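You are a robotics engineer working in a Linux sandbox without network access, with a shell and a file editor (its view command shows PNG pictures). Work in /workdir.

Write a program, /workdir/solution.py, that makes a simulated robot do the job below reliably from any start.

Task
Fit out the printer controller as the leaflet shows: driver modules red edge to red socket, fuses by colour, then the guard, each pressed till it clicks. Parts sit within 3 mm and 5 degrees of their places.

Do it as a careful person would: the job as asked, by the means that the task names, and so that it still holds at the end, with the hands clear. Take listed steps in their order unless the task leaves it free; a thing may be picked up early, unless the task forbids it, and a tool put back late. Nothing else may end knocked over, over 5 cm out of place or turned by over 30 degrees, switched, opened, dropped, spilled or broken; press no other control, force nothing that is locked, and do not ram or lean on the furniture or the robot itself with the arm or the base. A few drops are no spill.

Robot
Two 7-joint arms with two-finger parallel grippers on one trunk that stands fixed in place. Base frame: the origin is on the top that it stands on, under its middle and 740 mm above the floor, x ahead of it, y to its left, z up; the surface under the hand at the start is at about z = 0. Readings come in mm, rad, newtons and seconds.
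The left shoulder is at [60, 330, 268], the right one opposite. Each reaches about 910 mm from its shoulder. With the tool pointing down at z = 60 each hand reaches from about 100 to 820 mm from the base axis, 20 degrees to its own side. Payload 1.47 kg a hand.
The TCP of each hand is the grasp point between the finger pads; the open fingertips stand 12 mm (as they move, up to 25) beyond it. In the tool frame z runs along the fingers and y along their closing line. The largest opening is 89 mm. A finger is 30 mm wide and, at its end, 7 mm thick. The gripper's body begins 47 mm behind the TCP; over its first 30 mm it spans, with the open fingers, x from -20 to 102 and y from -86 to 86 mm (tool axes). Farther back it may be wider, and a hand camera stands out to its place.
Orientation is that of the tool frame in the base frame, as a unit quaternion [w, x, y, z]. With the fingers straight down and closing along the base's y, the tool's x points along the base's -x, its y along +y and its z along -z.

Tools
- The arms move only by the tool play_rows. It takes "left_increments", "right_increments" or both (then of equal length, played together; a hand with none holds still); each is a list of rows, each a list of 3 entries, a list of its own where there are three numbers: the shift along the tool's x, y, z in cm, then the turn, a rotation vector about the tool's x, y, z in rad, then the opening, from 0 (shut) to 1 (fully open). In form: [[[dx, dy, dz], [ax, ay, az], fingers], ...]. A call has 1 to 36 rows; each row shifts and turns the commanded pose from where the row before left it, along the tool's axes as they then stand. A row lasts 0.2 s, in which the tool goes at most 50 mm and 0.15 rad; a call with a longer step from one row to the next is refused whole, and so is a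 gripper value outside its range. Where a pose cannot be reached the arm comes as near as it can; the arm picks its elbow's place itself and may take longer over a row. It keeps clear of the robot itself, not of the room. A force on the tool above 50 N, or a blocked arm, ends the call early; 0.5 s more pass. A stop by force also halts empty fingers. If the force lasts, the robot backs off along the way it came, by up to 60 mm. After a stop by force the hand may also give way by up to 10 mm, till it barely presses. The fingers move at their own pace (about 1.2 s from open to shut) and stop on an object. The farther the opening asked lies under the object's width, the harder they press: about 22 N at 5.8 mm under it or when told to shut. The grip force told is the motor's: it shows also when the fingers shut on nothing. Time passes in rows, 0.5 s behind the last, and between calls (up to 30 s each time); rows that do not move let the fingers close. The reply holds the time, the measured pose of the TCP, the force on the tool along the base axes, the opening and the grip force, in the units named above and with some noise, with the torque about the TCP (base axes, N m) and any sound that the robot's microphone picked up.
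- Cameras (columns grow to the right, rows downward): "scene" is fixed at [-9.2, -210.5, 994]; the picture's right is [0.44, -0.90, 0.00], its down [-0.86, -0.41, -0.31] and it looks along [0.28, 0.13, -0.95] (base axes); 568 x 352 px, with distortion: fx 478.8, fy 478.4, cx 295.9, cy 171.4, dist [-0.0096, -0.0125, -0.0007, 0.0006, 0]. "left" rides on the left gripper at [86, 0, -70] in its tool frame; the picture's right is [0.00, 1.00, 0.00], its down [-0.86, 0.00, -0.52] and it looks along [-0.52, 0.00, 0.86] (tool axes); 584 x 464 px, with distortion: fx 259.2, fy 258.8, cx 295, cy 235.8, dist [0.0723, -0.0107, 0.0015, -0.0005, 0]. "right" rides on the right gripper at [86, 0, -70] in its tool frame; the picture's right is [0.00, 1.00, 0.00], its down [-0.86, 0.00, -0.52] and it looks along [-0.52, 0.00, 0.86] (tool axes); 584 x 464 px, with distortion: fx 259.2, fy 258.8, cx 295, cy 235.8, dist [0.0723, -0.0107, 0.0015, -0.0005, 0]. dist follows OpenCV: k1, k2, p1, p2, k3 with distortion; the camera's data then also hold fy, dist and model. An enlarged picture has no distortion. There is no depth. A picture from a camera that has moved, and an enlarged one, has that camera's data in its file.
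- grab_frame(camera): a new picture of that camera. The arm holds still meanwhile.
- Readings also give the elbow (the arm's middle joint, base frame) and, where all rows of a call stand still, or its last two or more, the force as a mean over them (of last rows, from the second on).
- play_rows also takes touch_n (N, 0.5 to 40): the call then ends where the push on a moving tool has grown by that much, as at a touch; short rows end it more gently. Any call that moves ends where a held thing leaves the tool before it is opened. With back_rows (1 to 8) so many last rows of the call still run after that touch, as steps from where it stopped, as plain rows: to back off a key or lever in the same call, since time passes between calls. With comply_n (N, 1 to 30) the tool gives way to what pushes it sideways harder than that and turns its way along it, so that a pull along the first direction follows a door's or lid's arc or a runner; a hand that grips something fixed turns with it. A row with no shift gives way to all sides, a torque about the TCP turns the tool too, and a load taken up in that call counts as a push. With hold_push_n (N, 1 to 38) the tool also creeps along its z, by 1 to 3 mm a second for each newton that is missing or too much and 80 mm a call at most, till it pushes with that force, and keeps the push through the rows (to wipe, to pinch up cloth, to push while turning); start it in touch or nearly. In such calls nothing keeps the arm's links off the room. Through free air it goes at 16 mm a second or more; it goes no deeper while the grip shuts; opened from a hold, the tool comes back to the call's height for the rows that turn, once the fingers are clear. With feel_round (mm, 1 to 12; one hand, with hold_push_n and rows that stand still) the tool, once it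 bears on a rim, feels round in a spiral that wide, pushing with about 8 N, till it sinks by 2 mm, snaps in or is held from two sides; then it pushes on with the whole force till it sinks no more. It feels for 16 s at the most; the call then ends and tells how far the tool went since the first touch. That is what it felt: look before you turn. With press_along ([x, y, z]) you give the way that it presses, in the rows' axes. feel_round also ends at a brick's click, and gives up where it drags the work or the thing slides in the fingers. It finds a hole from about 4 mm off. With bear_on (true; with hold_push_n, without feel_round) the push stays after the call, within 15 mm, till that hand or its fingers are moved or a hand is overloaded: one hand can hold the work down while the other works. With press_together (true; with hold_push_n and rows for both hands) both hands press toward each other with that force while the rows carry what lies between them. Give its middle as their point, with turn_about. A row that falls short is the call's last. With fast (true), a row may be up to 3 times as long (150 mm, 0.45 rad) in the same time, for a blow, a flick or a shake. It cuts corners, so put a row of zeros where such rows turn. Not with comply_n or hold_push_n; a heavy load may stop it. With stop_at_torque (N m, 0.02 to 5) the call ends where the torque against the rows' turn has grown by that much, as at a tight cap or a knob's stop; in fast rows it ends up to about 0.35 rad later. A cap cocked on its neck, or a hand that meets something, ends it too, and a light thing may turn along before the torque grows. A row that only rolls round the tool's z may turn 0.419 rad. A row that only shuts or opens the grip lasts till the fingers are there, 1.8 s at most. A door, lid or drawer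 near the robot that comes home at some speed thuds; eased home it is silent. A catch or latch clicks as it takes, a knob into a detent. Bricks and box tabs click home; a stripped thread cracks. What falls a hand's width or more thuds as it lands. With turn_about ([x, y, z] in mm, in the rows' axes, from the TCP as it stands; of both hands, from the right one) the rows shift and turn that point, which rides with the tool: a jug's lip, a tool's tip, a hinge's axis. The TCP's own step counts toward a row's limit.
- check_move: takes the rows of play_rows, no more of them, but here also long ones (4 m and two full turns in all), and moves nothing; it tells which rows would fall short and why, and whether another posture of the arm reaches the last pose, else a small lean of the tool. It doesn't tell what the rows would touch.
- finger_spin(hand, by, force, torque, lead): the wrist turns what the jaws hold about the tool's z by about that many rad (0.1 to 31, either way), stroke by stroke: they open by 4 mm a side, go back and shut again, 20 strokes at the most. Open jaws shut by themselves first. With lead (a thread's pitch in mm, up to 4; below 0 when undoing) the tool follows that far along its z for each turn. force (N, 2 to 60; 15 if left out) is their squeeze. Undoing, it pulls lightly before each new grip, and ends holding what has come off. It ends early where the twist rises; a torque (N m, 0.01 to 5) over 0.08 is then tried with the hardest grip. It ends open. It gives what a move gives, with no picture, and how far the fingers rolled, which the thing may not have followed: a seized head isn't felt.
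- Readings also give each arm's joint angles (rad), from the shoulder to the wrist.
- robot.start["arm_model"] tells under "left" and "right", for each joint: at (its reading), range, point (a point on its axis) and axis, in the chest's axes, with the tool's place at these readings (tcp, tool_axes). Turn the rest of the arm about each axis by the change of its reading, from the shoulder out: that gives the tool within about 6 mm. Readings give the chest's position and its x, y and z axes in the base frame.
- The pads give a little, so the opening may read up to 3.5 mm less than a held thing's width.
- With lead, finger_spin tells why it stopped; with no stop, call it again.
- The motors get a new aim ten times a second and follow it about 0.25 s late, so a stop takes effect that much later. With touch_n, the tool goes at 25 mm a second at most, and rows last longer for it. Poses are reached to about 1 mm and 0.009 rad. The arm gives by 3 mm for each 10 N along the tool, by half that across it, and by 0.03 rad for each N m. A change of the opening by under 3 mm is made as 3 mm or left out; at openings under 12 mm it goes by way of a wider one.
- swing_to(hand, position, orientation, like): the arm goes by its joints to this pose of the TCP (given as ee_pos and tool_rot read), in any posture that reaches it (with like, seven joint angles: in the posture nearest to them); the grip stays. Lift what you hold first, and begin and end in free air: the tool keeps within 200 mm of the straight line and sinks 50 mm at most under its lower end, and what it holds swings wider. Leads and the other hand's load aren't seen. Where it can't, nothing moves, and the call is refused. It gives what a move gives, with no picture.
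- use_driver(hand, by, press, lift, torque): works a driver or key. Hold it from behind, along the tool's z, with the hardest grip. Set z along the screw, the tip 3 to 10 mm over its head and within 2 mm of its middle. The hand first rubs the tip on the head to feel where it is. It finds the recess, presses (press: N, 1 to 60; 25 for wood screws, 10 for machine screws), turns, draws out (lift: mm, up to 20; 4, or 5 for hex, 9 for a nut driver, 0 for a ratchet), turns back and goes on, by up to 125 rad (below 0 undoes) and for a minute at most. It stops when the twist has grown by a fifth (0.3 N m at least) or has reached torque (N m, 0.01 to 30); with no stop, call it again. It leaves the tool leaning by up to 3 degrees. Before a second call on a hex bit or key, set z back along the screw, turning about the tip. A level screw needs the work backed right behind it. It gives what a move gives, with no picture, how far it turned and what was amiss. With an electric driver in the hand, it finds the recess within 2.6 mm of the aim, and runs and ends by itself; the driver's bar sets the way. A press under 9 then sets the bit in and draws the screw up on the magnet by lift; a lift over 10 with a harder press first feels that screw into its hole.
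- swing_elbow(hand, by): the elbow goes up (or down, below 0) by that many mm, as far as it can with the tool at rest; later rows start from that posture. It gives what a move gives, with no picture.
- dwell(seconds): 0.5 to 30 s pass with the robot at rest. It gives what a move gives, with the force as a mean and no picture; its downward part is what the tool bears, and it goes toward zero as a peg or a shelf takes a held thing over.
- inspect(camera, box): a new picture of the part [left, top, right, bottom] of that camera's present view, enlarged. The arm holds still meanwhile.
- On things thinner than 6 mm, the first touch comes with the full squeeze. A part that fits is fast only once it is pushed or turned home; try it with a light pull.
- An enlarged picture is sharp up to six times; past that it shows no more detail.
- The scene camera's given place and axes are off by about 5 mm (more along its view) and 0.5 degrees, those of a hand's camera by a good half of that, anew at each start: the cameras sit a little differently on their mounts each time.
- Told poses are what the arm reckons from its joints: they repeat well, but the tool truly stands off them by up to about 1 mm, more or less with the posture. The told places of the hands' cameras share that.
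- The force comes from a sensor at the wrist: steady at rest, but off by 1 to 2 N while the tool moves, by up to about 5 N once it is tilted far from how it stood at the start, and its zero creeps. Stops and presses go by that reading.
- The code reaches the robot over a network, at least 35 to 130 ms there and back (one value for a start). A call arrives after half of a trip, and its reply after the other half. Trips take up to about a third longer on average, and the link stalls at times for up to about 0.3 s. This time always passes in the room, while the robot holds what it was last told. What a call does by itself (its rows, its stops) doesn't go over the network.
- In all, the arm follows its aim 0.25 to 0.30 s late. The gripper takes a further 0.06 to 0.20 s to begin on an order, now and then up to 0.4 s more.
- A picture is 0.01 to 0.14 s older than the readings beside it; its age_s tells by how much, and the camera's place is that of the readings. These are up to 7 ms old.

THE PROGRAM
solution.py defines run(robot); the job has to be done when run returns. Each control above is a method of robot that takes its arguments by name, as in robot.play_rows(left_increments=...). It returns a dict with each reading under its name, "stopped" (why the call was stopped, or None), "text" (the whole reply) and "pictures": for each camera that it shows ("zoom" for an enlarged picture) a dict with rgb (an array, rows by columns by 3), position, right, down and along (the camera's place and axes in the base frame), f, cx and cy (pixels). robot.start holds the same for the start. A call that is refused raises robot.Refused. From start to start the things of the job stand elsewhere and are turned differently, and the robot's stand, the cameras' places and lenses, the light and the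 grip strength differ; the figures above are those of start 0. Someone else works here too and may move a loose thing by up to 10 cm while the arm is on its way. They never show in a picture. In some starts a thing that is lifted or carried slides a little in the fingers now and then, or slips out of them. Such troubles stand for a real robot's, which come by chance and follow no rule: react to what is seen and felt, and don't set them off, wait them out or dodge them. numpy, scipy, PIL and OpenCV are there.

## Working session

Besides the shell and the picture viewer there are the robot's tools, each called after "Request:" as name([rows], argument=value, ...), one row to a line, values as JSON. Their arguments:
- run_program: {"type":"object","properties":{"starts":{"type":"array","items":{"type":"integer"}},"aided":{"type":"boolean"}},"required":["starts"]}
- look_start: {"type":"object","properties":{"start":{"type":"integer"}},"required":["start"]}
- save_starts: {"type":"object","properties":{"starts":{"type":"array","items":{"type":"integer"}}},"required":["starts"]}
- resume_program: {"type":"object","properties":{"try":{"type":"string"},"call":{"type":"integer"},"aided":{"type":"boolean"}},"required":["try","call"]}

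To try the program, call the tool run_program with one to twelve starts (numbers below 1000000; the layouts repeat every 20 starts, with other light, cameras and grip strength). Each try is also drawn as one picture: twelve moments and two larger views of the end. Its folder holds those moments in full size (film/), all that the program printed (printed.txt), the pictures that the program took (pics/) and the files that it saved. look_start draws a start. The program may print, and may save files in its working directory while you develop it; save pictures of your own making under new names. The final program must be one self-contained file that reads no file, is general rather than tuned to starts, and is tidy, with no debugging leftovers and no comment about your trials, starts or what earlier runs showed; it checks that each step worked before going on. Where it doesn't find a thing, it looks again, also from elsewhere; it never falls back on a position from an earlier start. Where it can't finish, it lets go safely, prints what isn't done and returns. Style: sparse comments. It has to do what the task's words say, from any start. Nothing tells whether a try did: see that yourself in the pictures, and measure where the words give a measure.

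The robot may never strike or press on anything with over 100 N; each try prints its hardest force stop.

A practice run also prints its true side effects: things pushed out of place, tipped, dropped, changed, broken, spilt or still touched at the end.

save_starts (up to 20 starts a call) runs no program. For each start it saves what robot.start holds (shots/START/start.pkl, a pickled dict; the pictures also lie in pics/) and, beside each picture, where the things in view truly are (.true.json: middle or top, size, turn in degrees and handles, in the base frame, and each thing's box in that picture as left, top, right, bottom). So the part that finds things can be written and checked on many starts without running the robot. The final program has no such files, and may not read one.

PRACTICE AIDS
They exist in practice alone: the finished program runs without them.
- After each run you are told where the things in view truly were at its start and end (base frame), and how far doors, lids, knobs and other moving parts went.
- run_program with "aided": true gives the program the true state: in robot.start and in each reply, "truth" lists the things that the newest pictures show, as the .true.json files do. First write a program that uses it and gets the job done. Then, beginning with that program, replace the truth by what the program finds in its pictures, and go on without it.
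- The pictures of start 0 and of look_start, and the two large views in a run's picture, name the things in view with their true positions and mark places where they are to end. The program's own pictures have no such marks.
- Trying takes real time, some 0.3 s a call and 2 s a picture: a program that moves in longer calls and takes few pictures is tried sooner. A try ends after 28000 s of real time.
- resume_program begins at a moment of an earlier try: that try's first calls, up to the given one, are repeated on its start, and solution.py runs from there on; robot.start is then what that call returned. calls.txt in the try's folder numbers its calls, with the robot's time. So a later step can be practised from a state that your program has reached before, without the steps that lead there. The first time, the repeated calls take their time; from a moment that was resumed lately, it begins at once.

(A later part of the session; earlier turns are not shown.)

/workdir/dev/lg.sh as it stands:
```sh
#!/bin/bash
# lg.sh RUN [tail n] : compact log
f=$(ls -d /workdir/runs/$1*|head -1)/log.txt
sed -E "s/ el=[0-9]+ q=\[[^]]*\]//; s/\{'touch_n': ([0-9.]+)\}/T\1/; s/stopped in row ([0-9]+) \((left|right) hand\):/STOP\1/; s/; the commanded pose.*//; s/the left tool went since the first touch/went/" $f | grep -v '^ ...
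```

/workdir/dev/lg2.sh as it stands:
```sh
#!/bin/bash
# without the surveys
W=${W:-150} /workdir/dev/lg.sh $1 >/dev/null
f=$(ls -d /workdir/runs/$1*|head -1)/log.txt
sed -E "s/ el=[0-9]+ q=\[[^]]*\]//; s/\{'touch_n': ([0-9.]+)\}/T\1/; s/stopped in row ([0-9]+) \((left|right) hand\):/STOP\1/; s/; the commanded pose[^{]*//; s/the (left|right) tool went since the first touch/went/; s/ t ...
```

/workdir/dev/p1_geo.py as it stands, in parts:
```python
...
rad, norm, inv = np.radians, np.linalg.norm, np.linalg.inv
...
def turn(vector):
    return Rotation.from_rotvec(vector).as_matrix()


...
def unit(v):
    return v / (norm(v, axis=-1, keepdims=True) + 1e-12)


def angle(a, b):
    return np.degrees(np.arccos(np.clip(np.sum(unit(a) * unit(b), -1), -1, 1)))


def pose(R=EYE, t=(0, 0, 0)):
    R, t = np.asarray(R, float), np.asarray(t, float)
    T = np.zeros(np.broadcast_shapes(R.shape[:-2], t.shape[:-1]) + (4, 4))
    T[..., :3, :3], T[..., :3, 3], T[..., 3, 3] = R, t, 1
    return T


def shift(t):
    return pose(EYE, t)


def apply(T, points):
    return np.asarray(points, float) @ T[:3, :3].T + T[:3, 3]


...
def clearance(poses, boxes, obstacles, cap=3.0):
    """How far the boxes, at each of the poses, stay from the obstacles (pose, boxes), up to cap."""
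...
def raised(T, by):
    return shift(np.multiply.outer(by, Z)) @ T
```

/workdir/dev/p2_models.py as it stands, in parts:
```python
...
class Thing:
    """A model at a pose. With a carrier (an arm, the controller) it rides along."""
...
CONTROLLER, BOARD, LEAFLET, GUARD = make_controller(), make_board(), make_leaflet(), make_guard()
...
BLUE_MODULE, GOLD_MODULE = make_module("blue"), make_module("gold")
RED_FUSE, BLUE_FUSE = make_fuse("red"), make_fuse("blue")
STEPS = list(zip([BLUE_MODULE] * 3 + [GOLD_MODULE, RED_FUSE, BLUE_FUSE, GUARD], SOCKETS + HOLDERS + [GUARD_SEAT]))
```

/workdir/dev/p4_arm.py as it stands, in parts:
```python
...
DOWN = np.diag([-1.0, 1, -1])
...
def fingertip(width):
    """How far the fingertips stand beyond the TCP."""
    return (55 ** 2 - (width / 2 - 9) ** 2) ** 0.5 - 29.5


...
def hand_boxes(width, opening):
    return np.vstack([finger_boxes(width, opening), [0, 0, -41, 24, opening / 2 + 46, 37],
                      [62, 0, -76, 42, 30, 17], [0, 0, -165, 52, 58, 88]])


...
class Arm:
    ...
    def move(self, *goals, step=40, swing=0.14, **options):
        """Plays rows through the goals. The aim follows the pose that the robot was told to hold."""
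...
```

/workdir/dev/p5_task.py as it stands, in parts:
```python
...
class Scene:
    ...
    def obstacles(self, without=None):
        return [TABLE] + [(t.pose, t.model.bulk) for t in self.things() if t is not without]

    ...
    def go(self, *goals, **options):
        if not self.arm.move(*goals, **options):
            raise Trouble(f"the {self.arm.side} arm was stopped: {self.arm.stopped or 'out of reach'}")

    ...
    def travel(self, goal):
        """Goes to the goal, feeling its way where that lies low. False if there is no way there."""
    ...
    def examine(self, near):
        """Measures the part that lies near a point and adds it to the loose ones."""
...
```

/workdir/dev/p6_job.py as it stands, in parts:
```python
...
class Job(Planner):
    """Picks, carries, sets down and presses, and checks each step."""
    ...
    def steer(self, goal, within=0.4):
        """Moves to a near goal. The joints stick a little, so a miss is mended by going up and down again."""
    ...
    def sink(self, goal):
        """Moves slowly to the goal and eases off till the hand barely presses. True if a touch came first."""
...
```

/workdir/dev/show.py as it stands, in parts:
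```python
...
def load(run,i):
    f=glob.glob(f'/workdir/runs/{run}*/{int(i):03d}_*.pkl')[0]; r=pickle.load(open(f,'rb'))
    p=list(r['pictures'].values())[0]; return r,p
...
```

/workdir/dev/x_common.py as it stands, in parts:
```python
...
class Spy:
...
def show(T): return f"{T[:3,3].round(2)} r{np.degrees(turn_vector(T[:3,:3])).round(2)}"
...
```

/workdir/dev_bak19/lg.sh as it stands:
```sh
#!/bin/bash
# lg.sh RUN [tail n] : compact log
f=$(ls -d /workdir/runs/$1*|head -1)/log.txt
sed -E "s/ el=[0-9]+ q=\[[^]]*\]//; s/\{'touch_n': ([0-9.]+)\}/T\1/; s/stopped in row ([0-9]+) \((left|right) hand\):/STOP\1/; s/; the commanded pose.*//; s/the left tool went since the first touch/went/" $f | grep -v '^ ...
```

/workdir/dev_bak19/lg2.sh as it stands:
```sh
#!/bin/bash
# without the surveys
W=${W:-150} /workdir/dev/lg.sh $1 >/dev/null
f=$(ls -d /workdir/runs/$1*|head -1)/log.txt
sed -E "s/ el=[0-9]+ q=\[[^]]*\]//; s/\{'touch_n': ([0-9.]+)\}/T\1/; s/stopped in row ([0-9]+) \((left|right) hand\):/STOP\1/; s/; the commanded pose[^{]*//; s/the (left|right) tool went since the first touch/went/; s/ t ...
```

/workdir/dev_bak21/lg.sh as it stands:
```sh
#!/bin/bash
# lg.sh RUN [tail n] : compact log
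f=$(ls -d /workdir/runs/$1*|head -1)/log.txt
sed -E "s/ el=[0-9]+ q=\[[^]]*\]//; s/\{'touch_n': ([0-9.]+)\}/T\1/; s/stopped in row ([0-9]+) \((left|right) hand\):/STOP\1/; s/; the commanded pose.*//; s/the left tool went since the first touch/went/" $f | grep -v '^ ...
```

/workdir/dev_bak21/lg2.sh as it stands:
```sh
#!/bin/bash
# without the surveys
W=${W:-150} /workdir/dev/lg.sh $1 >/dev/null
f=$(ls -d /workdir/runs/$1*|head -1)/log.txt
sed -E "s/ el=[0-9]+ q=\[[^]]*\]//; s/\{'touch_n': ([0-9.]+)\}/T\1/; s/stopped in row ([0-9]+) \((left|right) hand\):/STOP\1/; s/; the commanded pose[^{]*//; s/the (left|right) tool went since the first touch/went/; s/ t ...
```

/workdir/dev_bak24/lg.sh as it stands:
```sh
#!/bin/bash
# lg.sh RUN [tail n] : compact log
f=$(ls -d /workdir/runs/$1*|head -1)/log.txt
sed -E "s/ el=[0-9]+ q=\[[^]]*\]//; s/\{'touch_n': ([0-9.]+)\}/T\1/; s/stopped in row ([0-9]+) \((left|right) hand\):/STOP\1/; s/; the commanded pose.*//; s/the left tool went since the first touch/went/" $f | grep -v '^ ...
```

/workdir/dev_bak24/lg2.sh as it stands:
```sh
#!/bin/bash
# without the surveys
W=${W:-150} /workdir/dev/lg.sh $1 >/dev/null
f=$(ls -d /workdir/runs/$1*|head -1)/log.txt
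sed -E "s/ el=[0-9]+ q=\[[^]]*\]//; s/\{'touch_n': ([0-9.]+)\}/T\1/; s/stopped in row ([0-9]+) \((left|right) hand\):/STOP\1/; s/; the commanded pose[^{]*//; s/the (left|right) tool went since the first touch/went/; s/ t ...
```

View /workdir/runs/029_start56/film.png

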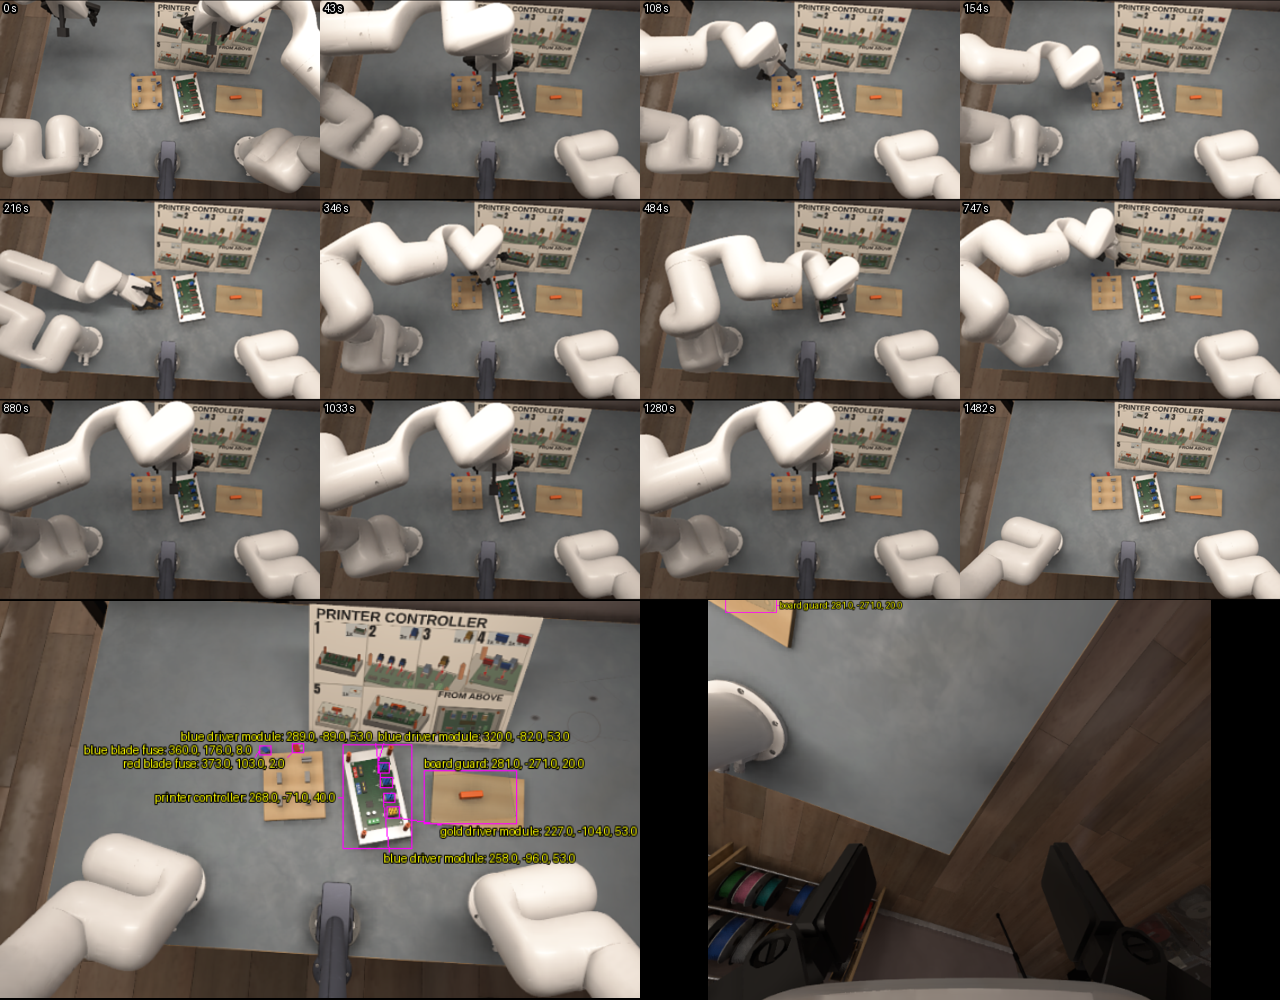

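```bash
cd /workdir/dev; cat x8.py; echo ------; cat x9.py; echo -----; cat x10.py; echo ----; cat x11.py; cat build.sh; sed -n 385,400p ../runs/029_start56/calls.txt | cut -c1-150; grep -n "" ../runs/029_start56/calls.txt | head -3
```

```text
def run(robot):
    r=Spy(robot); j=Job(r); a=j.left
    P=pose(a.tool(np.array([300,-50,330.]),0)[:3,:3],(300,-50,330.))
    j.use(j.left); j.travel(P); P=raised(P,-130); a.move(P)
    e=lambda: (a.pose-P)[:3,3].round(1).tolist()
    o=[]
    for k in range(5): a.play(a.still(3)); o.append(e())
    print('still',o)
    o=[]
    for k in range(6): a.move(raised(P,5),P,step=2.5); o.append(e())
    print('updown',o)
    o=[]
    for k in range(1,9): a.move(raised(shift(X*.25*k)@P,5),shift(X*.25*k)@P,step=2.5); o.append(e())
    print('x.25 updown',o)
    a.move(P); o=[]
    for k in range(1,11): a.move(shift(Y*.25*k)@P); o.append(e())
    print('y.25 plain',o)
    a.move(raised(P,10)); o=[]
    for k in range(1,11): a.move(raised(P,10-k),step=1.1); o.append(e())
    print('down 1',o)
    a.move(raised(P,10)); o=[]
    for k in range(1,11): a.play(a.rows([raised(P,10-k)],1.1,.1)); a.aim=raised(P,10-k); o.append(e())
    print('down 1 nostill',o)
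    for amp in (2,):
        o=[]
        for k in range(8):
            Q=shift(X*.25*k)@P
            a.move(*[shift(amp*(1-n/8)*np.array([np.cos(n*2.2),np.sin(n*2.2),np.cos(n*3.1)]))@Q for n in range(9)]); o.append(e())
        print('dither x.25',o)
    o=[]
    for k in range(8):
        a.move(shift(-X*3)@P,shift(X*.25*k)@P,step=1); o.append(e())
    print('from -x',o)
------

def run(robot):
    global HOME
    r=Spy(robot); j=Job(r); a=j.left; j.use(a); H=HOME
    j.travel(a.tool(np.array([340,280,400.]),0)); a.swing_home()
    for q in ([-1.3, 0.4, 2.1, 1.7, 2.8, -1.6, -2.7],[0.2,-0.6,0,2.0,-2.9,-1.6,2.5],[2.1, 0.8, -2.6, 2.1, 0.4, 1.8, -2.1]):
        HOME=q; a.swing_home(); HOME=H; print('flipped',a.joints,a.pose[:3,3],a.twisted)
        j.untwist(); print(a.joints,a.pose[:3,3])
-----


import re
def run(robot):
    j=Scene(robot); L,R=j.left,j.right; out=open('map.txt','w',buffering=1)
    j.park(); j.arm=L; j.travel(L.tool(np.array([380.,0,300]),0)); j.arm=R
    for name in ('e60','e120','swing','swing2'):
        if name[0]=='e':
            r=robot.swing_elbow(hand='right',by=-60); R.read(r); print(r['text'][:300],file=out)
        else:
            goal=(0.9,-0.8,-1.7,1.9,-0.7,1.2,-1.0) if name=='swing' else (1.5,-0.9,-1.9,1.7,-0.8,1.3,-1.0)
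            for joints in np.linspace(R.joints,goal,4)[1:]:
                T=R.tool_at(joints)
                try: R.read(robot.swing_to(hand='right',position=T[:3,3].tolist(),like=joints.tolist(),orientation=np.roll(Rotation.from_matrix(T[:3,:3]).as_quat(),1).tolist()))
                except robot.Refused as e: print('refused',e,file=out)
        print(name,R.pose[:3,3],R.pose[:3,2].round(2),np.round(R.joints,2),R.reply['right_elbow'],file=out)
        for w,lean in ((20,0),(88,0),(20,18)):
            L.jaws(w); L.play(L.still(4))
            for z in (75,140):
                if lean and z>75: continue
                for b in (20,55):
                    u=np.array([np.cos(rad(b)),np.sin(rad(b)),0]); row=[]
                    for h in range(-240,121,30):
                        Rm=turn(np.cross(Z,u)*rad(lean))@turn(Z*(rad(h)+np.pi))@DOWN
                        P=lambda r:pose(Rm,np.array([60,-330,z])+u*r)
                        hs=np.linspace(-45,h,5)
                        pre=[pose(turn(Z*(rad(a)+np.pi))@DOWN,(380,-50,200)) for a in hs[1:]]+[P(290)]
                        rows=L.rows(pre,400,1.2); n=len(rows)
                        rows=L.rows(pre+[P(r) for r in range(283,94,-7)],400,1.2)
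                        r=robot.check_move(left_increments=rows).get('left hand would fall short')
                        if not r: row.append('  ok '); continue
                        m=re.search(r'\(row (\d+): ([^;]*)',str(r)); k=int(m.group(1))
                        row.append(f"{290-7*(k-n):4d}{'o' if 'other' in m.group(2) else 'b' if 'body' in m.group(2) else 'j' if 'joint' in m.group(2) else '?'}" if k>n else '  -- ')
                    print(f'w{w} z{z:3d} b{b}',' '.join(row),'lean',lean,file=out)
    R.aim=R.pose
    print(j.travel(R.tool(np.array([300,-190,330.]),rad(60))) if j.travel(R.tool(np.array([290,-560,330.]),0)) else None,np.round(R.joints,2),file=out)
----
_d0=Job.deliver
def _stop(j,seat):
    _d0(j,seat); print('stop',np.round(j.right.joints,2)); raise SystemExit
Job.deliver=_stop
#!/bin/bash
# build.sh [extra files] -> /workdir/solution.py
cd /workdir/dev; cat p[0-9]_*.py "$@" > ../solution.py
385 714.7 s play_rows
386 718.6 s play_rows
387 720.4 s play_rows
388 723.5 s play_rows
389 727.9 s play_rows
390 730.4 s play_rows
391 730.5 s check_move
392 733.5 s play_rows
393 736.6 s play_rows
394 736.7 s inspect
395 736.8 s check_move
396 741.5 s play_rows
397 746.9 s play_rows
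398 747.0 s inspect
399 752.6 s play_rows
400 754.6 s play_rows
1:1 0.1 s check_move
2:2 5.8 s play_rows
3:3 6.7 s swing_to
```

```bash
cd /workdir/dev; W=200 ./lg2.sh 029_start50 | grep -n -E "TROUBLE|< plan" | tail -25; python3 - <<'E'
import pickle,glob,numpy as np
for s in range(20):
    import json
    f=glob.glob(f'/workdir/shots/{s}/pics/*scene*.true.json')
    d=json.load(open(f[0]))
    d=d if isinstance(d,list) else d.get('things',d)
    print(s,[(t['name'][:12],t.get('centre') or t.get('top')) for t in d if 'guard' in t['name'] or 'controller' in t['name'] and 'leaf' not in t['name']])
E
```

```text
683:!!! TROUBLE in take: the orange guard cannot be gripped where it lies z#185
685:< plan 6s NONE
686:!!! TROUBLE in take: the orange guard cannot be gripped where it lies z#194
688:< plan 6s NONE
689:!!! TROUBLE in take: the orange guard cannot be gripped where it lies z#205
691:< plan 6s NONE
692:!!! TROUBLE in take: the orange guard cannot be gripped where it lies z#216
694:< plan 7s NONE
695:!!! TROUBLE in take: the orange guard cannot be gripped where it lies z#229
697:< plan 6s NONE
698:!!! TROUBLE in take: the orange guard cannot be gripped where it lies z#238
700:< plan 6s NONE
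701:!!! TROUBLE in take: the orange guard cannot be gripped where it lies z#249
703:< plan 6s NONE
704:!!! TROUBLE in take: the orange guard cannot be gripped where it lies z#261
706:< plan 7s NONE
707:!!! TROUBLE in take: the orange guard cannot be gripped where it lies z#269
709:< plan 6s NONE
710:!!! TROUBLE in take: the orange guard cannot be gripped where it lies z#280
712:< plan 6s NONE
713:!!! TROUBLE in take: the orange guard cannot be gripped where it lies z#289
715:< plan 7s NONE
716:!!! TROUBLE in take: the orange guard cannot be gripped where it lies z#299
718:< plan 6s NONE
719:!!! TROUBLE in take: the orange guard cannot be gripped where it lies z#312
0 [('printer cont', [304.0, -179.0, 40.0]), ('board guard', [275.0, -443.0, 20.0]), ('guard board', [310.0, -415.0, 5.0])]
1 [('printer cont', [227.0, -151.0, 40.0]), ('board guard', [221.0, -416.0, 20.0]), ('guard board', [240.0, -395.0, 5.0])]
2 [('printer cont', [277.0, -72.0, 40.0]), ('board guard', [248.0, -365.0, 20.0]), ('guard board', [288.0, -304.0, 5.0])]
3 [('printer cont', [306.0, -183.0, 40.0]), ('board guard', [288.0, -453.0, 20.0]), ('guard board', [309.0, -424.0, 5.0])]
4 [('printer cont', [258.0, -156.0, 40.0]), ('board guard', [250.0, -460.0, 20.0]), ('guard board', [289.0, -407.0, 5.0])]
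5 [('printer cont', [219.0, -141.0, 40.0]), ('board guard', [263.0, -475.0, 20.0]), ('guard board', [245.0, -381.0, 5.0])]
6 [('printer cont', [219.0, -211.0, 40.0]), ('board guard', [257.0, -510.0, 20.0]), ('guard board', [244.0, -429.0, 5.0])]
7 [('printer cont', [226.0, -179.0, 40.0]), ('board guard', [221.0, -489.0, 20.0]), ('guard board', [243.0, -434.0, 5.0])]
8 [('printer cont', [292.0, -255.0, 40.0]), ('board guard', [245.0, -576.0, 20.0]), ('guard board', [309.0, -514.0, 5.0])]
9 [('printer cont', [305.0, -81.0, 40.0]), ('board guard', [260.0, -329.0, 20.0])]
10 [('printer cont', [203.0, -172.0, 40.0]), ('board guard', [197.0, -478.0, 20.0]), ('guard board', [222.0, -387.0, 5.0])]
11 [('printer cont', [242.0, -250.0, 40.0]), ('board guard', [215.0, -466.0, 20.0]), ('guard board', [218.0, -494.0, 5.0])]
12 [('printer cont', [265.0, -109.0, 40.0]), ('board guard', [290.0, -363.0, 20.0]), ('guard board', [257.0, -336.0, 5.0])]
13 [('printer cont', [296.0, -168.0, 40.0]), ('board guard', [225.0, -423.0, 20.0]), ('guard board', [261.0, -479.0, 5.0])]
14 [('printer cont', [266.0, -101.0, 40.0]), ('board guard', [329.0, -368.0, 20.0]), ('guard board', [287.0, -329.0, 5.0])]
15 [('printer cont', [216.0, -192.0, 40.0]), ('board guard', [246.0, -459.0, 20.0]), ('guard board', [267.0, -416.0, 5.0])]
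16 [('printer cont', [268.0, -71.0, 40.0]), ('board guard', [281.0, -271.0, 20.0]), ('guard board', [273.0, -290.0, 5.0])]
17 [('printer cont', [242.0, -90.0, 40.0]), ('board guard', [239.0, -375.0, 20.0]), ('guard board', [216.0, -330.0, 5.0])]
18 [('printer cont', [299.0, -87.0, 40.0]), ('board guard', [262.0, -400.0, 20.0]), ('guard board', [286.0, -364.0, 5.0])]
19 [('printer cont', [279.0, -65.0, 40.0]), ('board guard', [279.0, -308.0, 20.0]), ('guard board', [274.0, -370.0, 5.0])]
```

```bash
cd /workdir/dev; W=200 ./lg2.sh 029_start50 | awk '/guard/{g=1} g' | head -70; cat > t_g.py <<'E'
from t_common import *
for n in sorted(glob.glob('/workdir/runs/029_start50/plan*.pkl'),key=lambda f:int(f.split('plan')[-1][:-4])):
    st=pickle.load(open(n,'rb'))
    for m,T in st['loose']:
        if 'guard' in m: print(n.split('/')[-1],show(T),angle(T[:3,2],Z).round(), np.degrees(np.arctan2(T[1,0],T[0,0])).round())
print([(m,show(T)) for m,T in st['big']])
E
python3 t_g.py
```

```text
< plan 4s orange guard at [ 197. -478. 22.] tilt 0 -> seat axis 1 w 14.0 open 23.0 lean 5 twist 92 hold at [-5. 0. 19.2] phi 5
[886] r 35 p=[201.8, -472.7, 80.3] w=22.8/0 F=[0.0, 0.4, 0.5] {'stops so far': 1}
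[887] r 5 T5 p=[202.0, -472.7, 66.8] w=22.8/0 F=[0.1, 0.3, 0.5] {'stops so far': 1}
 track orange guard 0.82 d=[-0.1 0.01 0.06] 0.5deg zoom#159
[889] r 6 T4 p=[201.9, -473.4, 51.3] w=22.8/0 F=[-0.1, 0.4, 0.6] {'stops so far': 1}
[890] r 12 T3.5 p=[202.1, -473.3, 42.5] w=22.8/0 F=[0.0, 0.3, 0.4] {'stops so far': 1}
[891] r 4 p=[202.2, -473.3, 42.5] w=14.0/26 F=[0.2, 0.3, 0.5] {'stops so far': 1}
[892] r 7 p=[201.8, -473.3, 67.8] w=14.0/26 F=[0.0, 0.4, -0.5] {'stops so far': 1}
[893] r 5 p=[202.0, -473.4, 87.4] w=14.0/26 F=[-0.1, 0.4, -0.6] {'stops so far': 1}
 track orange guard 0.71 d=[-0.14 0.02 -0.01] 0.5deg zoom#162
< check_held 6s G [-5.2 -0.1 19.7] turned 0.4
[899] r 19 p=[205.7, -314.3, 129.5] w=3.9/0 F=[0.1, 0.5, 0.5] STOP10 the held thing left the tool{'stops so far': 1}
!!! TROUBLE in deliver: the right arm was stopped: STOP10 the held thing left the tool
[900] r 4 p=[205.5, -314.4, 129.3] w=8.1/0 F=[0.0, 0.4, 0.4] {'stops so far': 1}
[901] r 7 p=[205.7, -314.3, 154.7] w=8.1/0 F=[0.1, 0.4, 0.4] {'stops so far': 1}
< survey 51s 
< plan 3s orange guard at [ 212. -380. 23.] tilt 0 -> seat axis 1 w 14.0 open 23.0 lean 5 twist 73 hold at [ 0. 0. 22.2] phi 5
[923] r 27 p=[211.9, -377.4, 81.3] w=22.8/0 F=[0.1, 0.3, 0.5] {'stops so far': 1}
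[924] r 5 T5 p=[212.3, -377.9, 71.3] w=22.8/0 F=[0.0, 0.5, 0.7] {'stops so far': 1}
 track orange guard 0.79 d=[ 0.03 0.02 -0.09] 0.4deg zoom#173
[926] r 6 T4 p=[212.1, -378.2, 56.1] w=22.8/0 F=[0.0, 0.3, 0.8] {'stops so far': 1}
[927] r 13 T3.5 p=[213.5, -377.7, 47.2] w=22.8/0 F=[0.1, 0.6, 0.7] {'stops so far': 1}
[928] r 4 p=[213.6, -377.7, 47.1] w=14.0/27 F=[0.1, 0.6, 0.7] {'stops so far': 1}
[929] r 7 p=[211.9, -377.2, 71.2] w=14.0/27 F=[0.1, 0.5, -0.4] {'stops so far': 1}
[930] r 5 p=[212.0, -377.3, 90.7] w=14.0/28 F=[0.1, 0.3, -0.4] {'stops so far': 1}
 track orange guard 0.73 d=[-0.02 0.01 -0.02] 0.5deg zoom#176
< check_held 4s G [-0.9 -0.1 23.6] turned 0.5
[936] r 16 p=[207.9, -249.5, 135.4] w=3.7/0 F=[0.2, 0.3, 0.8] STOP9 the held thing left the tool{'stops so far': 1}
!!! TROUBLE in deliver: the right arm was stopped: STOP9 the held thing left the tool
[937] r 4 p=[208.0, -250.0, 134.9] w=8.7/0 F=[0.2, 0.3, 0.6] {'stops so far': 1}
[938] r 7 p=[207.7, -249.8, 160.6] w=8.7/0 F=[0.3, 0.4, 0.7] {'stops so far': 1}
< survey 32s 
< plan 8s NONE
!!! TROUBLE in take: the orange guard cannot be gripped where it lies z#185
< survey 33s 
< plan 6s NONE
!!! TROUBLE in take: the orange guard cannot be gripped where it lies z#194
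< survey 33s 
< plan 6s NONE
!!! TROUBLE in take: the orange guard cannot be gripped where it lies z#205
< survey 34s 
< plan 6s NONE
!!! TROUBLE in take: the orange guard cannot be gripped where it lies z#216
< survey 44s 
< plan 7s NONE
!!! TROUBLE in take: the orange guard cannot be gripped where it lies z#229
< survey 29s 
< plan 6s NONE
!!! TROUBLE in take: the orange guard cannot be gripped where it lies z#238
< survey 31s 
< plan 6s NONE
!!! TROUBLE in take: the orange guard cannot be gripped where it lies z#249
< survey 30s 
< plan 6s NONE
!!! TROUBLE in take: the orange guard cannot be gripped where it lies z#261
< survey 24s 
< plan 7s NONE
!!! TROUBLE in take: the orange guard cannot be gripped where it lies z#269
< survey 30s 
< plan 6s NONE
!!! TROUBLE in take: the orange guard cannot be gripped where it lies z#280
< survey 29s 
< plan 6s NONE
!!! TROUBLE in take: the orange guard cannot be gripped where it lies z#289
< survey 28s 
< plan 7s NONE
!!! TROUBLE in take: the orange guard cannot be gripped where it lies z#299
< survey 39s 
< plan 6s NONE
!!! TROUBLE in take: the orange guard cannot be gripped where it lies z#312
plan159.pkl [ 197.12 -477.86    9.25] r[  -0.23    0.44 -133.75] 0.0 -134.0
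plan173.pkl [ 211.55 -379.57    9.72] r[ 0.17 -0.16 55.16] 0.0 55.0
plan186.pkl [ 187.52 -298.68   28.94] r[  11.21    8.05 -102.12] 12.0 -102.0
plan195.pkl [ 187.47 -298.71   28.82] r[  11.43    8.31 -102.15] 12.0 -103.0
plan206.pkl [ 187.42 -298.75   28.63] r[  11.21    8.14 -102.12] 12.0 -102.0
plan217.pkl [ 187.33 -298.69   28.48] r[  11.34    8.32 -102.17] 12.0 -103.0
plan230.pkl [ 187.52 -298.92   29.37] r[  11.52    8.6  -102.43] 13.0 -103.0
plan239.pkl [ 187.62 -298.73   28.96] r[  11.36    8.18 -102.22] 12.0 -103.0
plan250.pkl [ 187.07 -298.77   28.24] r[  11.11    7.98 -102.2 ] 12.0 -103.0
plan262.pkl [ 187.52 -298.78   29.25] r[  11.33    8.37 -102.23] 12.0 -103.0
plan270.pkl [ 187.73 -298.77   29.5 ] r[  11.46    8.31 -102.22] 12.0 -103.0
plan281.pkl [ 187.16 -298.87   28.47] r[  11.18    8.08 -102.21] 12.0 -103.0
plan290.pkl [ 187.85 -298.66   29.45] r[  11.55    8.65 -102.33] 13.0 -103.0
plan300.pkl [ 187.56 -298.61   29.22] r[  11.26    8.28 -102.18] 12.0 -103.0
plan313.pkl [ 187.2  -298.73   28.41] r[  11.08    8.05 -102.21] 12.0 -103.0
[('controller', '[ 201.98 -171.97   39.2 ] r[ -0.07  -0.05 166.  ]'), ('leaflet', '[ 378.6  -183.13    0.  ] r[ 50.52 -46.86 -76.17]'), ('board', '[239.32  14.43   8.6 ] r[ -0.    -0.   -90.11]')]
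```

```bash
cd /workdir/dev; cat > x_res.py <<'E'

MODELS={m.name:m for m in (CONTROLLER,BOARD,LEAFLET,GUARD,BLUE_MODULE,GOLD_MODULE,RED_FUSE,BLUE_FUSE)}
def restore(r,path,side):
    st=pickle.load(open('/workdir/runs/'+path+'.pkl','rb')); j=Job(r); j.arm=getattr(j,side)
    for n,T in st['big']: j.big[MODELS[n]]=Thing(MODELS[n],T)
    for a in (j.left,j.right): a.mount,a.gains=st['mounts'][a.side]; a.opening=a.width
    j.loose=[Thing(MODELS[n],T) for n,T in st['loose']]
    c=j.big[CONTROLLER]
    for n,T in st['fitted']:
        seat=min([s for m,s in STEPS],key=lambda s:norm(apply(c.pose,s)-T[:3,3])); j.fitted[seat]=Thing(MODELS[n],T,c)
    return j
E
cat > x12.py <<'E'

def run(robot):
    r=Spy(robot); j=restore(r,'029_start56/plan76','left'); arm=j.left
    part=[p for p in j.loose if p.model is RED_FUSE][0]; arm.opening=0
    for force,way in ((4,unit(np.array([.5,.87,0]))),(8,Y)):
        R=turn(Z*np.pi/2)@DOWN
        R=turn(Z*np.pi*1.5)@DOWN
        at=part.centre*(1,1,0)+Z*(5.5+fingertip(0))+X*(8 if force==4 else 0)
        first=pose(R,at)
        print(arm.clearance(first[None],hand_boxes(0,0),j.obstacles(part)), j.travel(raised(first,25)))
        j.steer(raised(first,10),0.6)
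        print(j.sink(raised(arm.aim,(first-arm.pose)[2,3]-3)), arm.pose[:3,3])
        arm.move(shift(way*40)@arm.aim,step=3,hold_push_n=force); print(arm.pose[:3,3],arm.force,arm.stopped)
        arm.aim=arm.pose; j.go(raised(arm.aim,25),step=5)
        j.loose.remove(part); before=part.centre
        print(j.examine(part.centre+way*35)); part=j.loose[-1]; print(before,part.centre); arm.opening=0
E
./build.sh x_common.py x6.py x_res.py x12.py; grep -n "^39[0-9]" ../runs/029_start56/calls.txt | head -0; grep -E "^\[39[0-9]\]" ../runs/029_start56/log.txt | cut -c1-120
```

```text
[390] l 9  t=730.4 p=[383.0, 88.6, 50.7] w=0.0/21 F=[-0.1, 0.2, 0.0] el=553 q=[0.8, 0.1, -0.2, 2.5, 0.0, 0.5, -2.5]  
[392] l 12  t=733.5 p=[359.8, 93.2, 165.1] w=88.9/0 F=[-0.2, 0.4, -0.2] el=565 q=[0.8, -0.2, -0.1, 2.5, -0.0, 0.9, -1.6]
[393] l 12 {'touch_n': 5} t=736.6 p=[360.0, 93.2, 116.8] w=88.9/0 F=[-0.1, 0.3, 0.0] el=565 q=[0.8, -0.1, -0.1, 2.5, -0.
[396] l 20  t=741.5 p=[399.5, 101.8, 225.4] w=88.9/0 F=[-0.2, 0.2, 0.0] el=566 q=[0.6, -0.2, -0.0, 2.3, 0.0, 1.1, 0.2]  
[397] l 24 {'touch_n': 5} t=746.9 p=[399.2, 101.9, 117.0] w=88.9/0 F=[-0.2, 0.2, 0.1] el=563 q=[0.6, -0.0, 0.0, 2.4, 0.0
[399] l 4  t=752.6 p=[399.2, 101.9, 117.1] w=88.9/0 F=[-0.2, 0.3, 0.0] el=563 q=[0.6, -0.0, 0.0, 2.4, 0.0, 0.7, 0.2]  
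```

Request:
resume_program(try="029_start56", call=397, aided=true)

```text
start 56: the program ran to its end; ended at 825 s after 31 calls; force stops 0; side effects: none; picture: runs/030_start56/film.png
truly, at the start (base frame, mm): printer controller middle [268.0, -71.0, 40.0], turned -167.0 degrees; blue driver module middle [297.0, 136.0, 22.0], turned -84.0 degrees; blue driver module middle [230.0, 42.0, 16.0], turned 72.0 degrees; blue driver module middle [322.0, 55.0, 16.0], turned 31.0 degrees; gold driver module middle [224.0, 149.0, 16.0], turned -68.0 degrees; red blade fuse middle [377.0, 78.0, 2.0], turned -157.0 degrees; blue blade fuse middle [359.0, 176.0, 8.0], turned 49.0 degrees; board guard middle [281.0, -271.0, 20.0], turned 97.0 degrees; controller leaflet middle [493.0, -130.0, 133.0], turned -90.0 degrees; guard board middle [273.0, -290.0, 5.0], turned -93.0 degrees; module board middle [285.0, 105.0, 10.0], turned -84.0 degrees
truly, at the end (base frame, mm): printer controller middle [268.0, -71.0, 40.0], turned -167.0 degrees; blue driver module middle [320.0, -82.0, 53.0], turned -167.0 degrees; blue driver module middle [289.0, -89.0, 53.0], turned -166.0 degrees; blue driver module middle [258.0, -96.0, 53.0], turned -166.0 degrees; gold driver module middle [227.0, -104.0, 53.0], turned -166.0 degrees; red blade fuse middle [395.0, 174.0, 2.0], turned -154.0 degrees; blue blade fuse middle [360.0, 176.0, 8.0], turned 49.0 degrees; board guard middle [281.0, -271.0, 20.0], turned 97.0 degrees; module board middle [284.0, 104.0, 10.0], turned -84.0 degrees; controller leaflet middle [493.0, -130.0, 133.0], turned -90.0 degrees
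[3.] True
True [379.9 105.5  29.8]
[400.3 139.6  29.5] [-0.5 -0.5  3.8] None
True
[371.57990901 105.37157091   2.24034815] [391.89811532 139.09614012   2.43734635]
[3.] True
True [391.9 139.   30. ]
[393.5 177.8  29.6] [-0.9 -1.   9.4] None
True
[391.89811532 139.09614012   2.43734635] [393.82031238 176.82197354   2.52050836]
```

```bash
cd /workdir/dev; for s in 58 59; do echo == $s; W=210 ./lg2.sh 029_start$s | grep -B5 -A1 "TROUBLE" | cut -c1-210; done
```

```text
== 58
< secure 10s 
< plan 3s blue fuse at [390. 124. 1.] tilt 86 -> lay axis 0 w 19.2 open 28.2 lean 1 twist 32 hold at [ 5. 0. 24.5] phi 85
[531] l 12 p=[381.0, 124.0, 165.9] w=28.1/0 F=[-0.2, 0.1, -0.4] 
[532] l 25 T5 p=[381.8, 123.9, 50.8] w=28.1/0 F=[0.0, 0.2, -0.3] 
 track blue fuse 0.00 d=[0. 0. 0.] 0.0deg zoom#87
!!! TROUBLE in pick: the blue fuse is no longer where it was z#87
[534] l 4 p=[381.8, 123.9, 50.9] w=32.7/0 F=[-0.3, 0.4, 0.0] 
[535] l 7 p=[381.9, 124.0, 75.5] w=32.7/0 F=[-0.3, 0.5, -0.5] 
!!! TROUBLE in survey: the left arm was stopped: STOP34
!!! TROUBLE in survey: the left arm was stopped: STOP36
!!! TROUBLE in survey: the left arm was stopped: STOP5
< survey 42s 
== 59
[563] l 3 p=[325.5, -34.6, 77.1] w=5.2/22 F=[1.7, -2.0, 1.4] 
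[564] l 3 p=[325.6, -34.6, 77.1] w=5.2/22 F=[0.6, -2.6, 0.0] 
[565] l 3 p=[325.6, -34.8, 77.1] w=5.2/23 F=[-0.2, 0.1, 3.0] 
[566] l 3 p=[325.6, -34.7, 77.1] w=5.2/22 F=[0.2, -0.3, 0.6] 
[567] l 7 p=[325.2, -34.2, 89.1] w=5.2/22 F=[0.0, -0.2, 0.1] 
!!! TROUBLE in insert: the red fuse does not click home z#91
[568] l 7 p=[325.2, -33.5, 114.6] w=5.2/23 F=[0.1, 0.2, 0.0] 
--
[657] l 8 T5 p=[388.4, 112.6, 53.0] w=0.0/18 F=[-0.3, 0.3, 0.2] 
[658] l 6 T4 p=[388.5, 112.5, 38.0] w=0.0/18 F=[0.1, 0.2, 0.2] 
[659] l 12 T3.5 p=[388.3, 112.3, 34.9] w=0.0/19 F=[-0.8, 0.0, -0.2] STOP6
[660] l 19 T3.5 p=[389.0, 145.5, 35.0] w=0.0/19 F=[-0.1, 0.1, 0.4] 
[661] l 9 p=[389.0, 144.9, 60.0] w=0.0/19 F=[-0.3, -0.1, 0.2] 
!!! TROUBLE in shove: the left arm was stopped: STOP24
< survey 42s 
```

```bash
cd /workdir/dev; W=230 ./lg.sh 029_start58 | grep -B4 -A3 "TROUBLE in survey" | cut -c1-230; echo; W=230 ./lg.sh 029_start59 | grep -B22 -A3 "TROUBLE in shove"; grep -n "TROUBLE in s" -B1 ../runs/029_start5[89]/log.txt | grep -o "el=.*q=[^]]*]"
```

```text
   locate leaflet 0.93 70 [ 393. -145.    0.] zoom#89
   locate board 0.88 81 [289. 114.   9.] zoom#89
[544] l 13  t=986.1 p=[432.2, 102.0, 314.7] w=88.5/0 F=[-0.2, 0.5, -0.6]  
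[545] l 36 T5 t=993.5 p=[431.9, 101.1, 157.5] w=88.5/0 F=[-0.3, 0.3, -0.4] STOP34 the force on the tool changed by as much as was asked
!!! TROUBLE in survey: the left arm was stopped: STOP34 the force on the tool changed by as much as was asked
[546] l 4  t=994.9 p=[432.1, 101.0, 157.8] w=88.5/0 F=[-0.3, 0.3, -0.5]  
< recover 1s 
< use 0s 
--
   locate leaflet 0.89 71 [ 398. -145.    0.] zoom#93
   locate board 0.89 81 [290. 114.   9.] zoom#93
[553] l 13  t=1010.8 p=[430.6, 101.3, 315.7] w=88.5/0 F=[-0.4, 0.2, -0.5]  
[554] l 36 T5 t=1018.8 p=[430.7, 101.6, 144.1] w=88.5/0 F=[-0.3, 0.3, -0.4] STOP36 the force on the tool changed by as much as was asked
!!! TROUBLE in survey: the left arm was stopped: STOP36 the force on the tool changed by as much as was asked
[555] l 4  t=1020.1 p=[430.9, 101.6, 144.3] w=88.5/0 F=[-0.3, 0.3, -0.2]  
[556] l 7  t=1022.1 p=[430.6, 101.3, 169.0] w=88.5/0 F=[-0.2, 0.2, -0.5]  
[557] l 6  t=1023.9 p=[430.4, 100.9, 199.0] w=88.5/0 F=[0.0, 0.4, -0.4]  
--
   locate board 0.91 81 [290. 115.   9.] zoom#96
[564] l 13  t=1039.3 p=[431.0, 101.2, 314.8] w=88.5/0 F=[-0.2, 0.3, -0.4]  
[565] l 36 T5 t=1047.1 p=[431.0, 100.9, 138.7] w=88.5/0 F=[-0.3, 0.2, -0.4]  
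[566] l 5 T5 t=1048.7 p=[431.5, 101.1, 124.7] w=88.5/0 F=[-0.6, 1.1, -0.6] STOP5 the force on the tool changed by as much as was asked
!!! TROUBLE in survey: the left arm was stopped: STOP5 the force on the tool changed by as much as was asked
[567] l 4  t=1050.1 p=[431.7, 101.0, 124.9] w=88.5/0 F=[-0.4, 1.3, -0.9]  
[568] l 7  t=1052.1 p=[431.7, 101.0, 150.1] w=88.5/0 F=[-0.3, 0.3, -0.5]  
[569] l 6  t=1053.9 p=[431.4, 101.0, 180.3] w=88.5/0 F=[-0.4, 0.4, -0.5]  

[647] l 7  t=1146.5 p=[333.2, -32.9, 102.1] w=14.0/0 F=[-0.2, -0.1, 0.2]  
< insert 63s 
< deliver 73s 
[649] l 27  t=1152.6 p=[305.6, -45.4, 167.3] w=88.9/0 F=[-0.2, 0.2, 0.2]  
   refit controller 0.84 d=[0.11 0.3  0.16] 0.2deg zoom#112
[652] l 19  t=1157.7 p=[345.4, -50.6, 167.6] w=88.9/0 F=[-0.4, -0.2, -0.2]  
   refit controller 0.84 d=[-0.02  0.03  0.02] 0.0deg zoom#113
   track red fuse 0.83 d=[ 0.15 -0.05 -0.01] 0.3deg zoom#113
< is_home 12s True off [-0.27  0.09 -0.03] tilt 0.3
< secure 12s 
< use 0s 
< plan 1s NONE
[656] l 27  t=1167.7 p=[387.6, 112.0, 78.3] w=0.0/19 F=[-0.4, -0.2, 0.3]  
[657] l 8 T5 t=1169.9 p=[388.4, 112.6, 53.0] w=0.0/18 F=[-0.3, 0.3, 0.2]  
[658] l 6 T4 t=1171.7 p=[388.5, 112.5, 38.0] w=0.0/18 F=[0.1, 0.2, 0.2]  
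[659] l 12 T3.5 t=1173.4 p=[388.3, 112.3, 34.9] w=0.0/19 F=[-0.8, 0.0, -0.2] STOP6 the force on the tool changed by as much as was asked
[660] l 19 T3.5 t=1177.8 p=[389.0, 145.5, 35.0] w=0.0/19 F=[-0.1, 0.1, 0.4]  
[661] l 9  t=1180.2 p=[389.0, 144.9, 60.0] w=0.0/19 F=[-0.3, -0.1, 0.2]  
[663] l 12  t=1183.3 p=[375.7, 146.1, 165.1] w=88.9/0 F=[-0.2, 0.1, 0.4]  
[664] l 12 T5 t=1186.3 p=[375.4, 146.1, 116.4] w=88.9/0 F=[-0.1, 0.0, 0.3]  
[667] l 21  t=1191.6 p=[412.6, 160.7, 225.2] w=88.9/0 F=[-0.4, -0.1, 0.3]  
[668] l 24 T5 t=1196.9 p=[413.6, 161.0, 115.9] w=88.9/0 F=[-0.6, 0.1, 0.1] STOP24 the force on the tool changed by as much as was asked
!!! TROUBLE in shove: the left arm was stopped: STOP24 the force on the tool changed by as much as was asked
[669] l 4  t=1198.3 p=[413.8, 160.9, 116.1] w=88.9/0 F=[-0.3, 0.0, 0.3]  
[670] l 7  t=1200.4 p=[414.1, 160.4, 140.8] w=88.9/0 F=[-0.1, -0.2, 0.2]  
[671] l 6  t=1202.2 p=[413.8, 160.7, 170.9] w=88.9/0 F=[-0.2, 0.1, 0.2]  
el=562 q=[0.4, -0.0, 0.1, 2.3, 0.0, 0.9, -1.6]
el=561 q=[0.4, -0.0, 0.1, 2.3, 0.0, 0.8, -1.6]
el=559 q=[0.4, 0.0, 0.1, 2.3, -0.0, 0.8, -1.6]
el=562 q=[-0.5, -0.2, 1.0, 2.5, 0.2, 0.7, 0.0]
```

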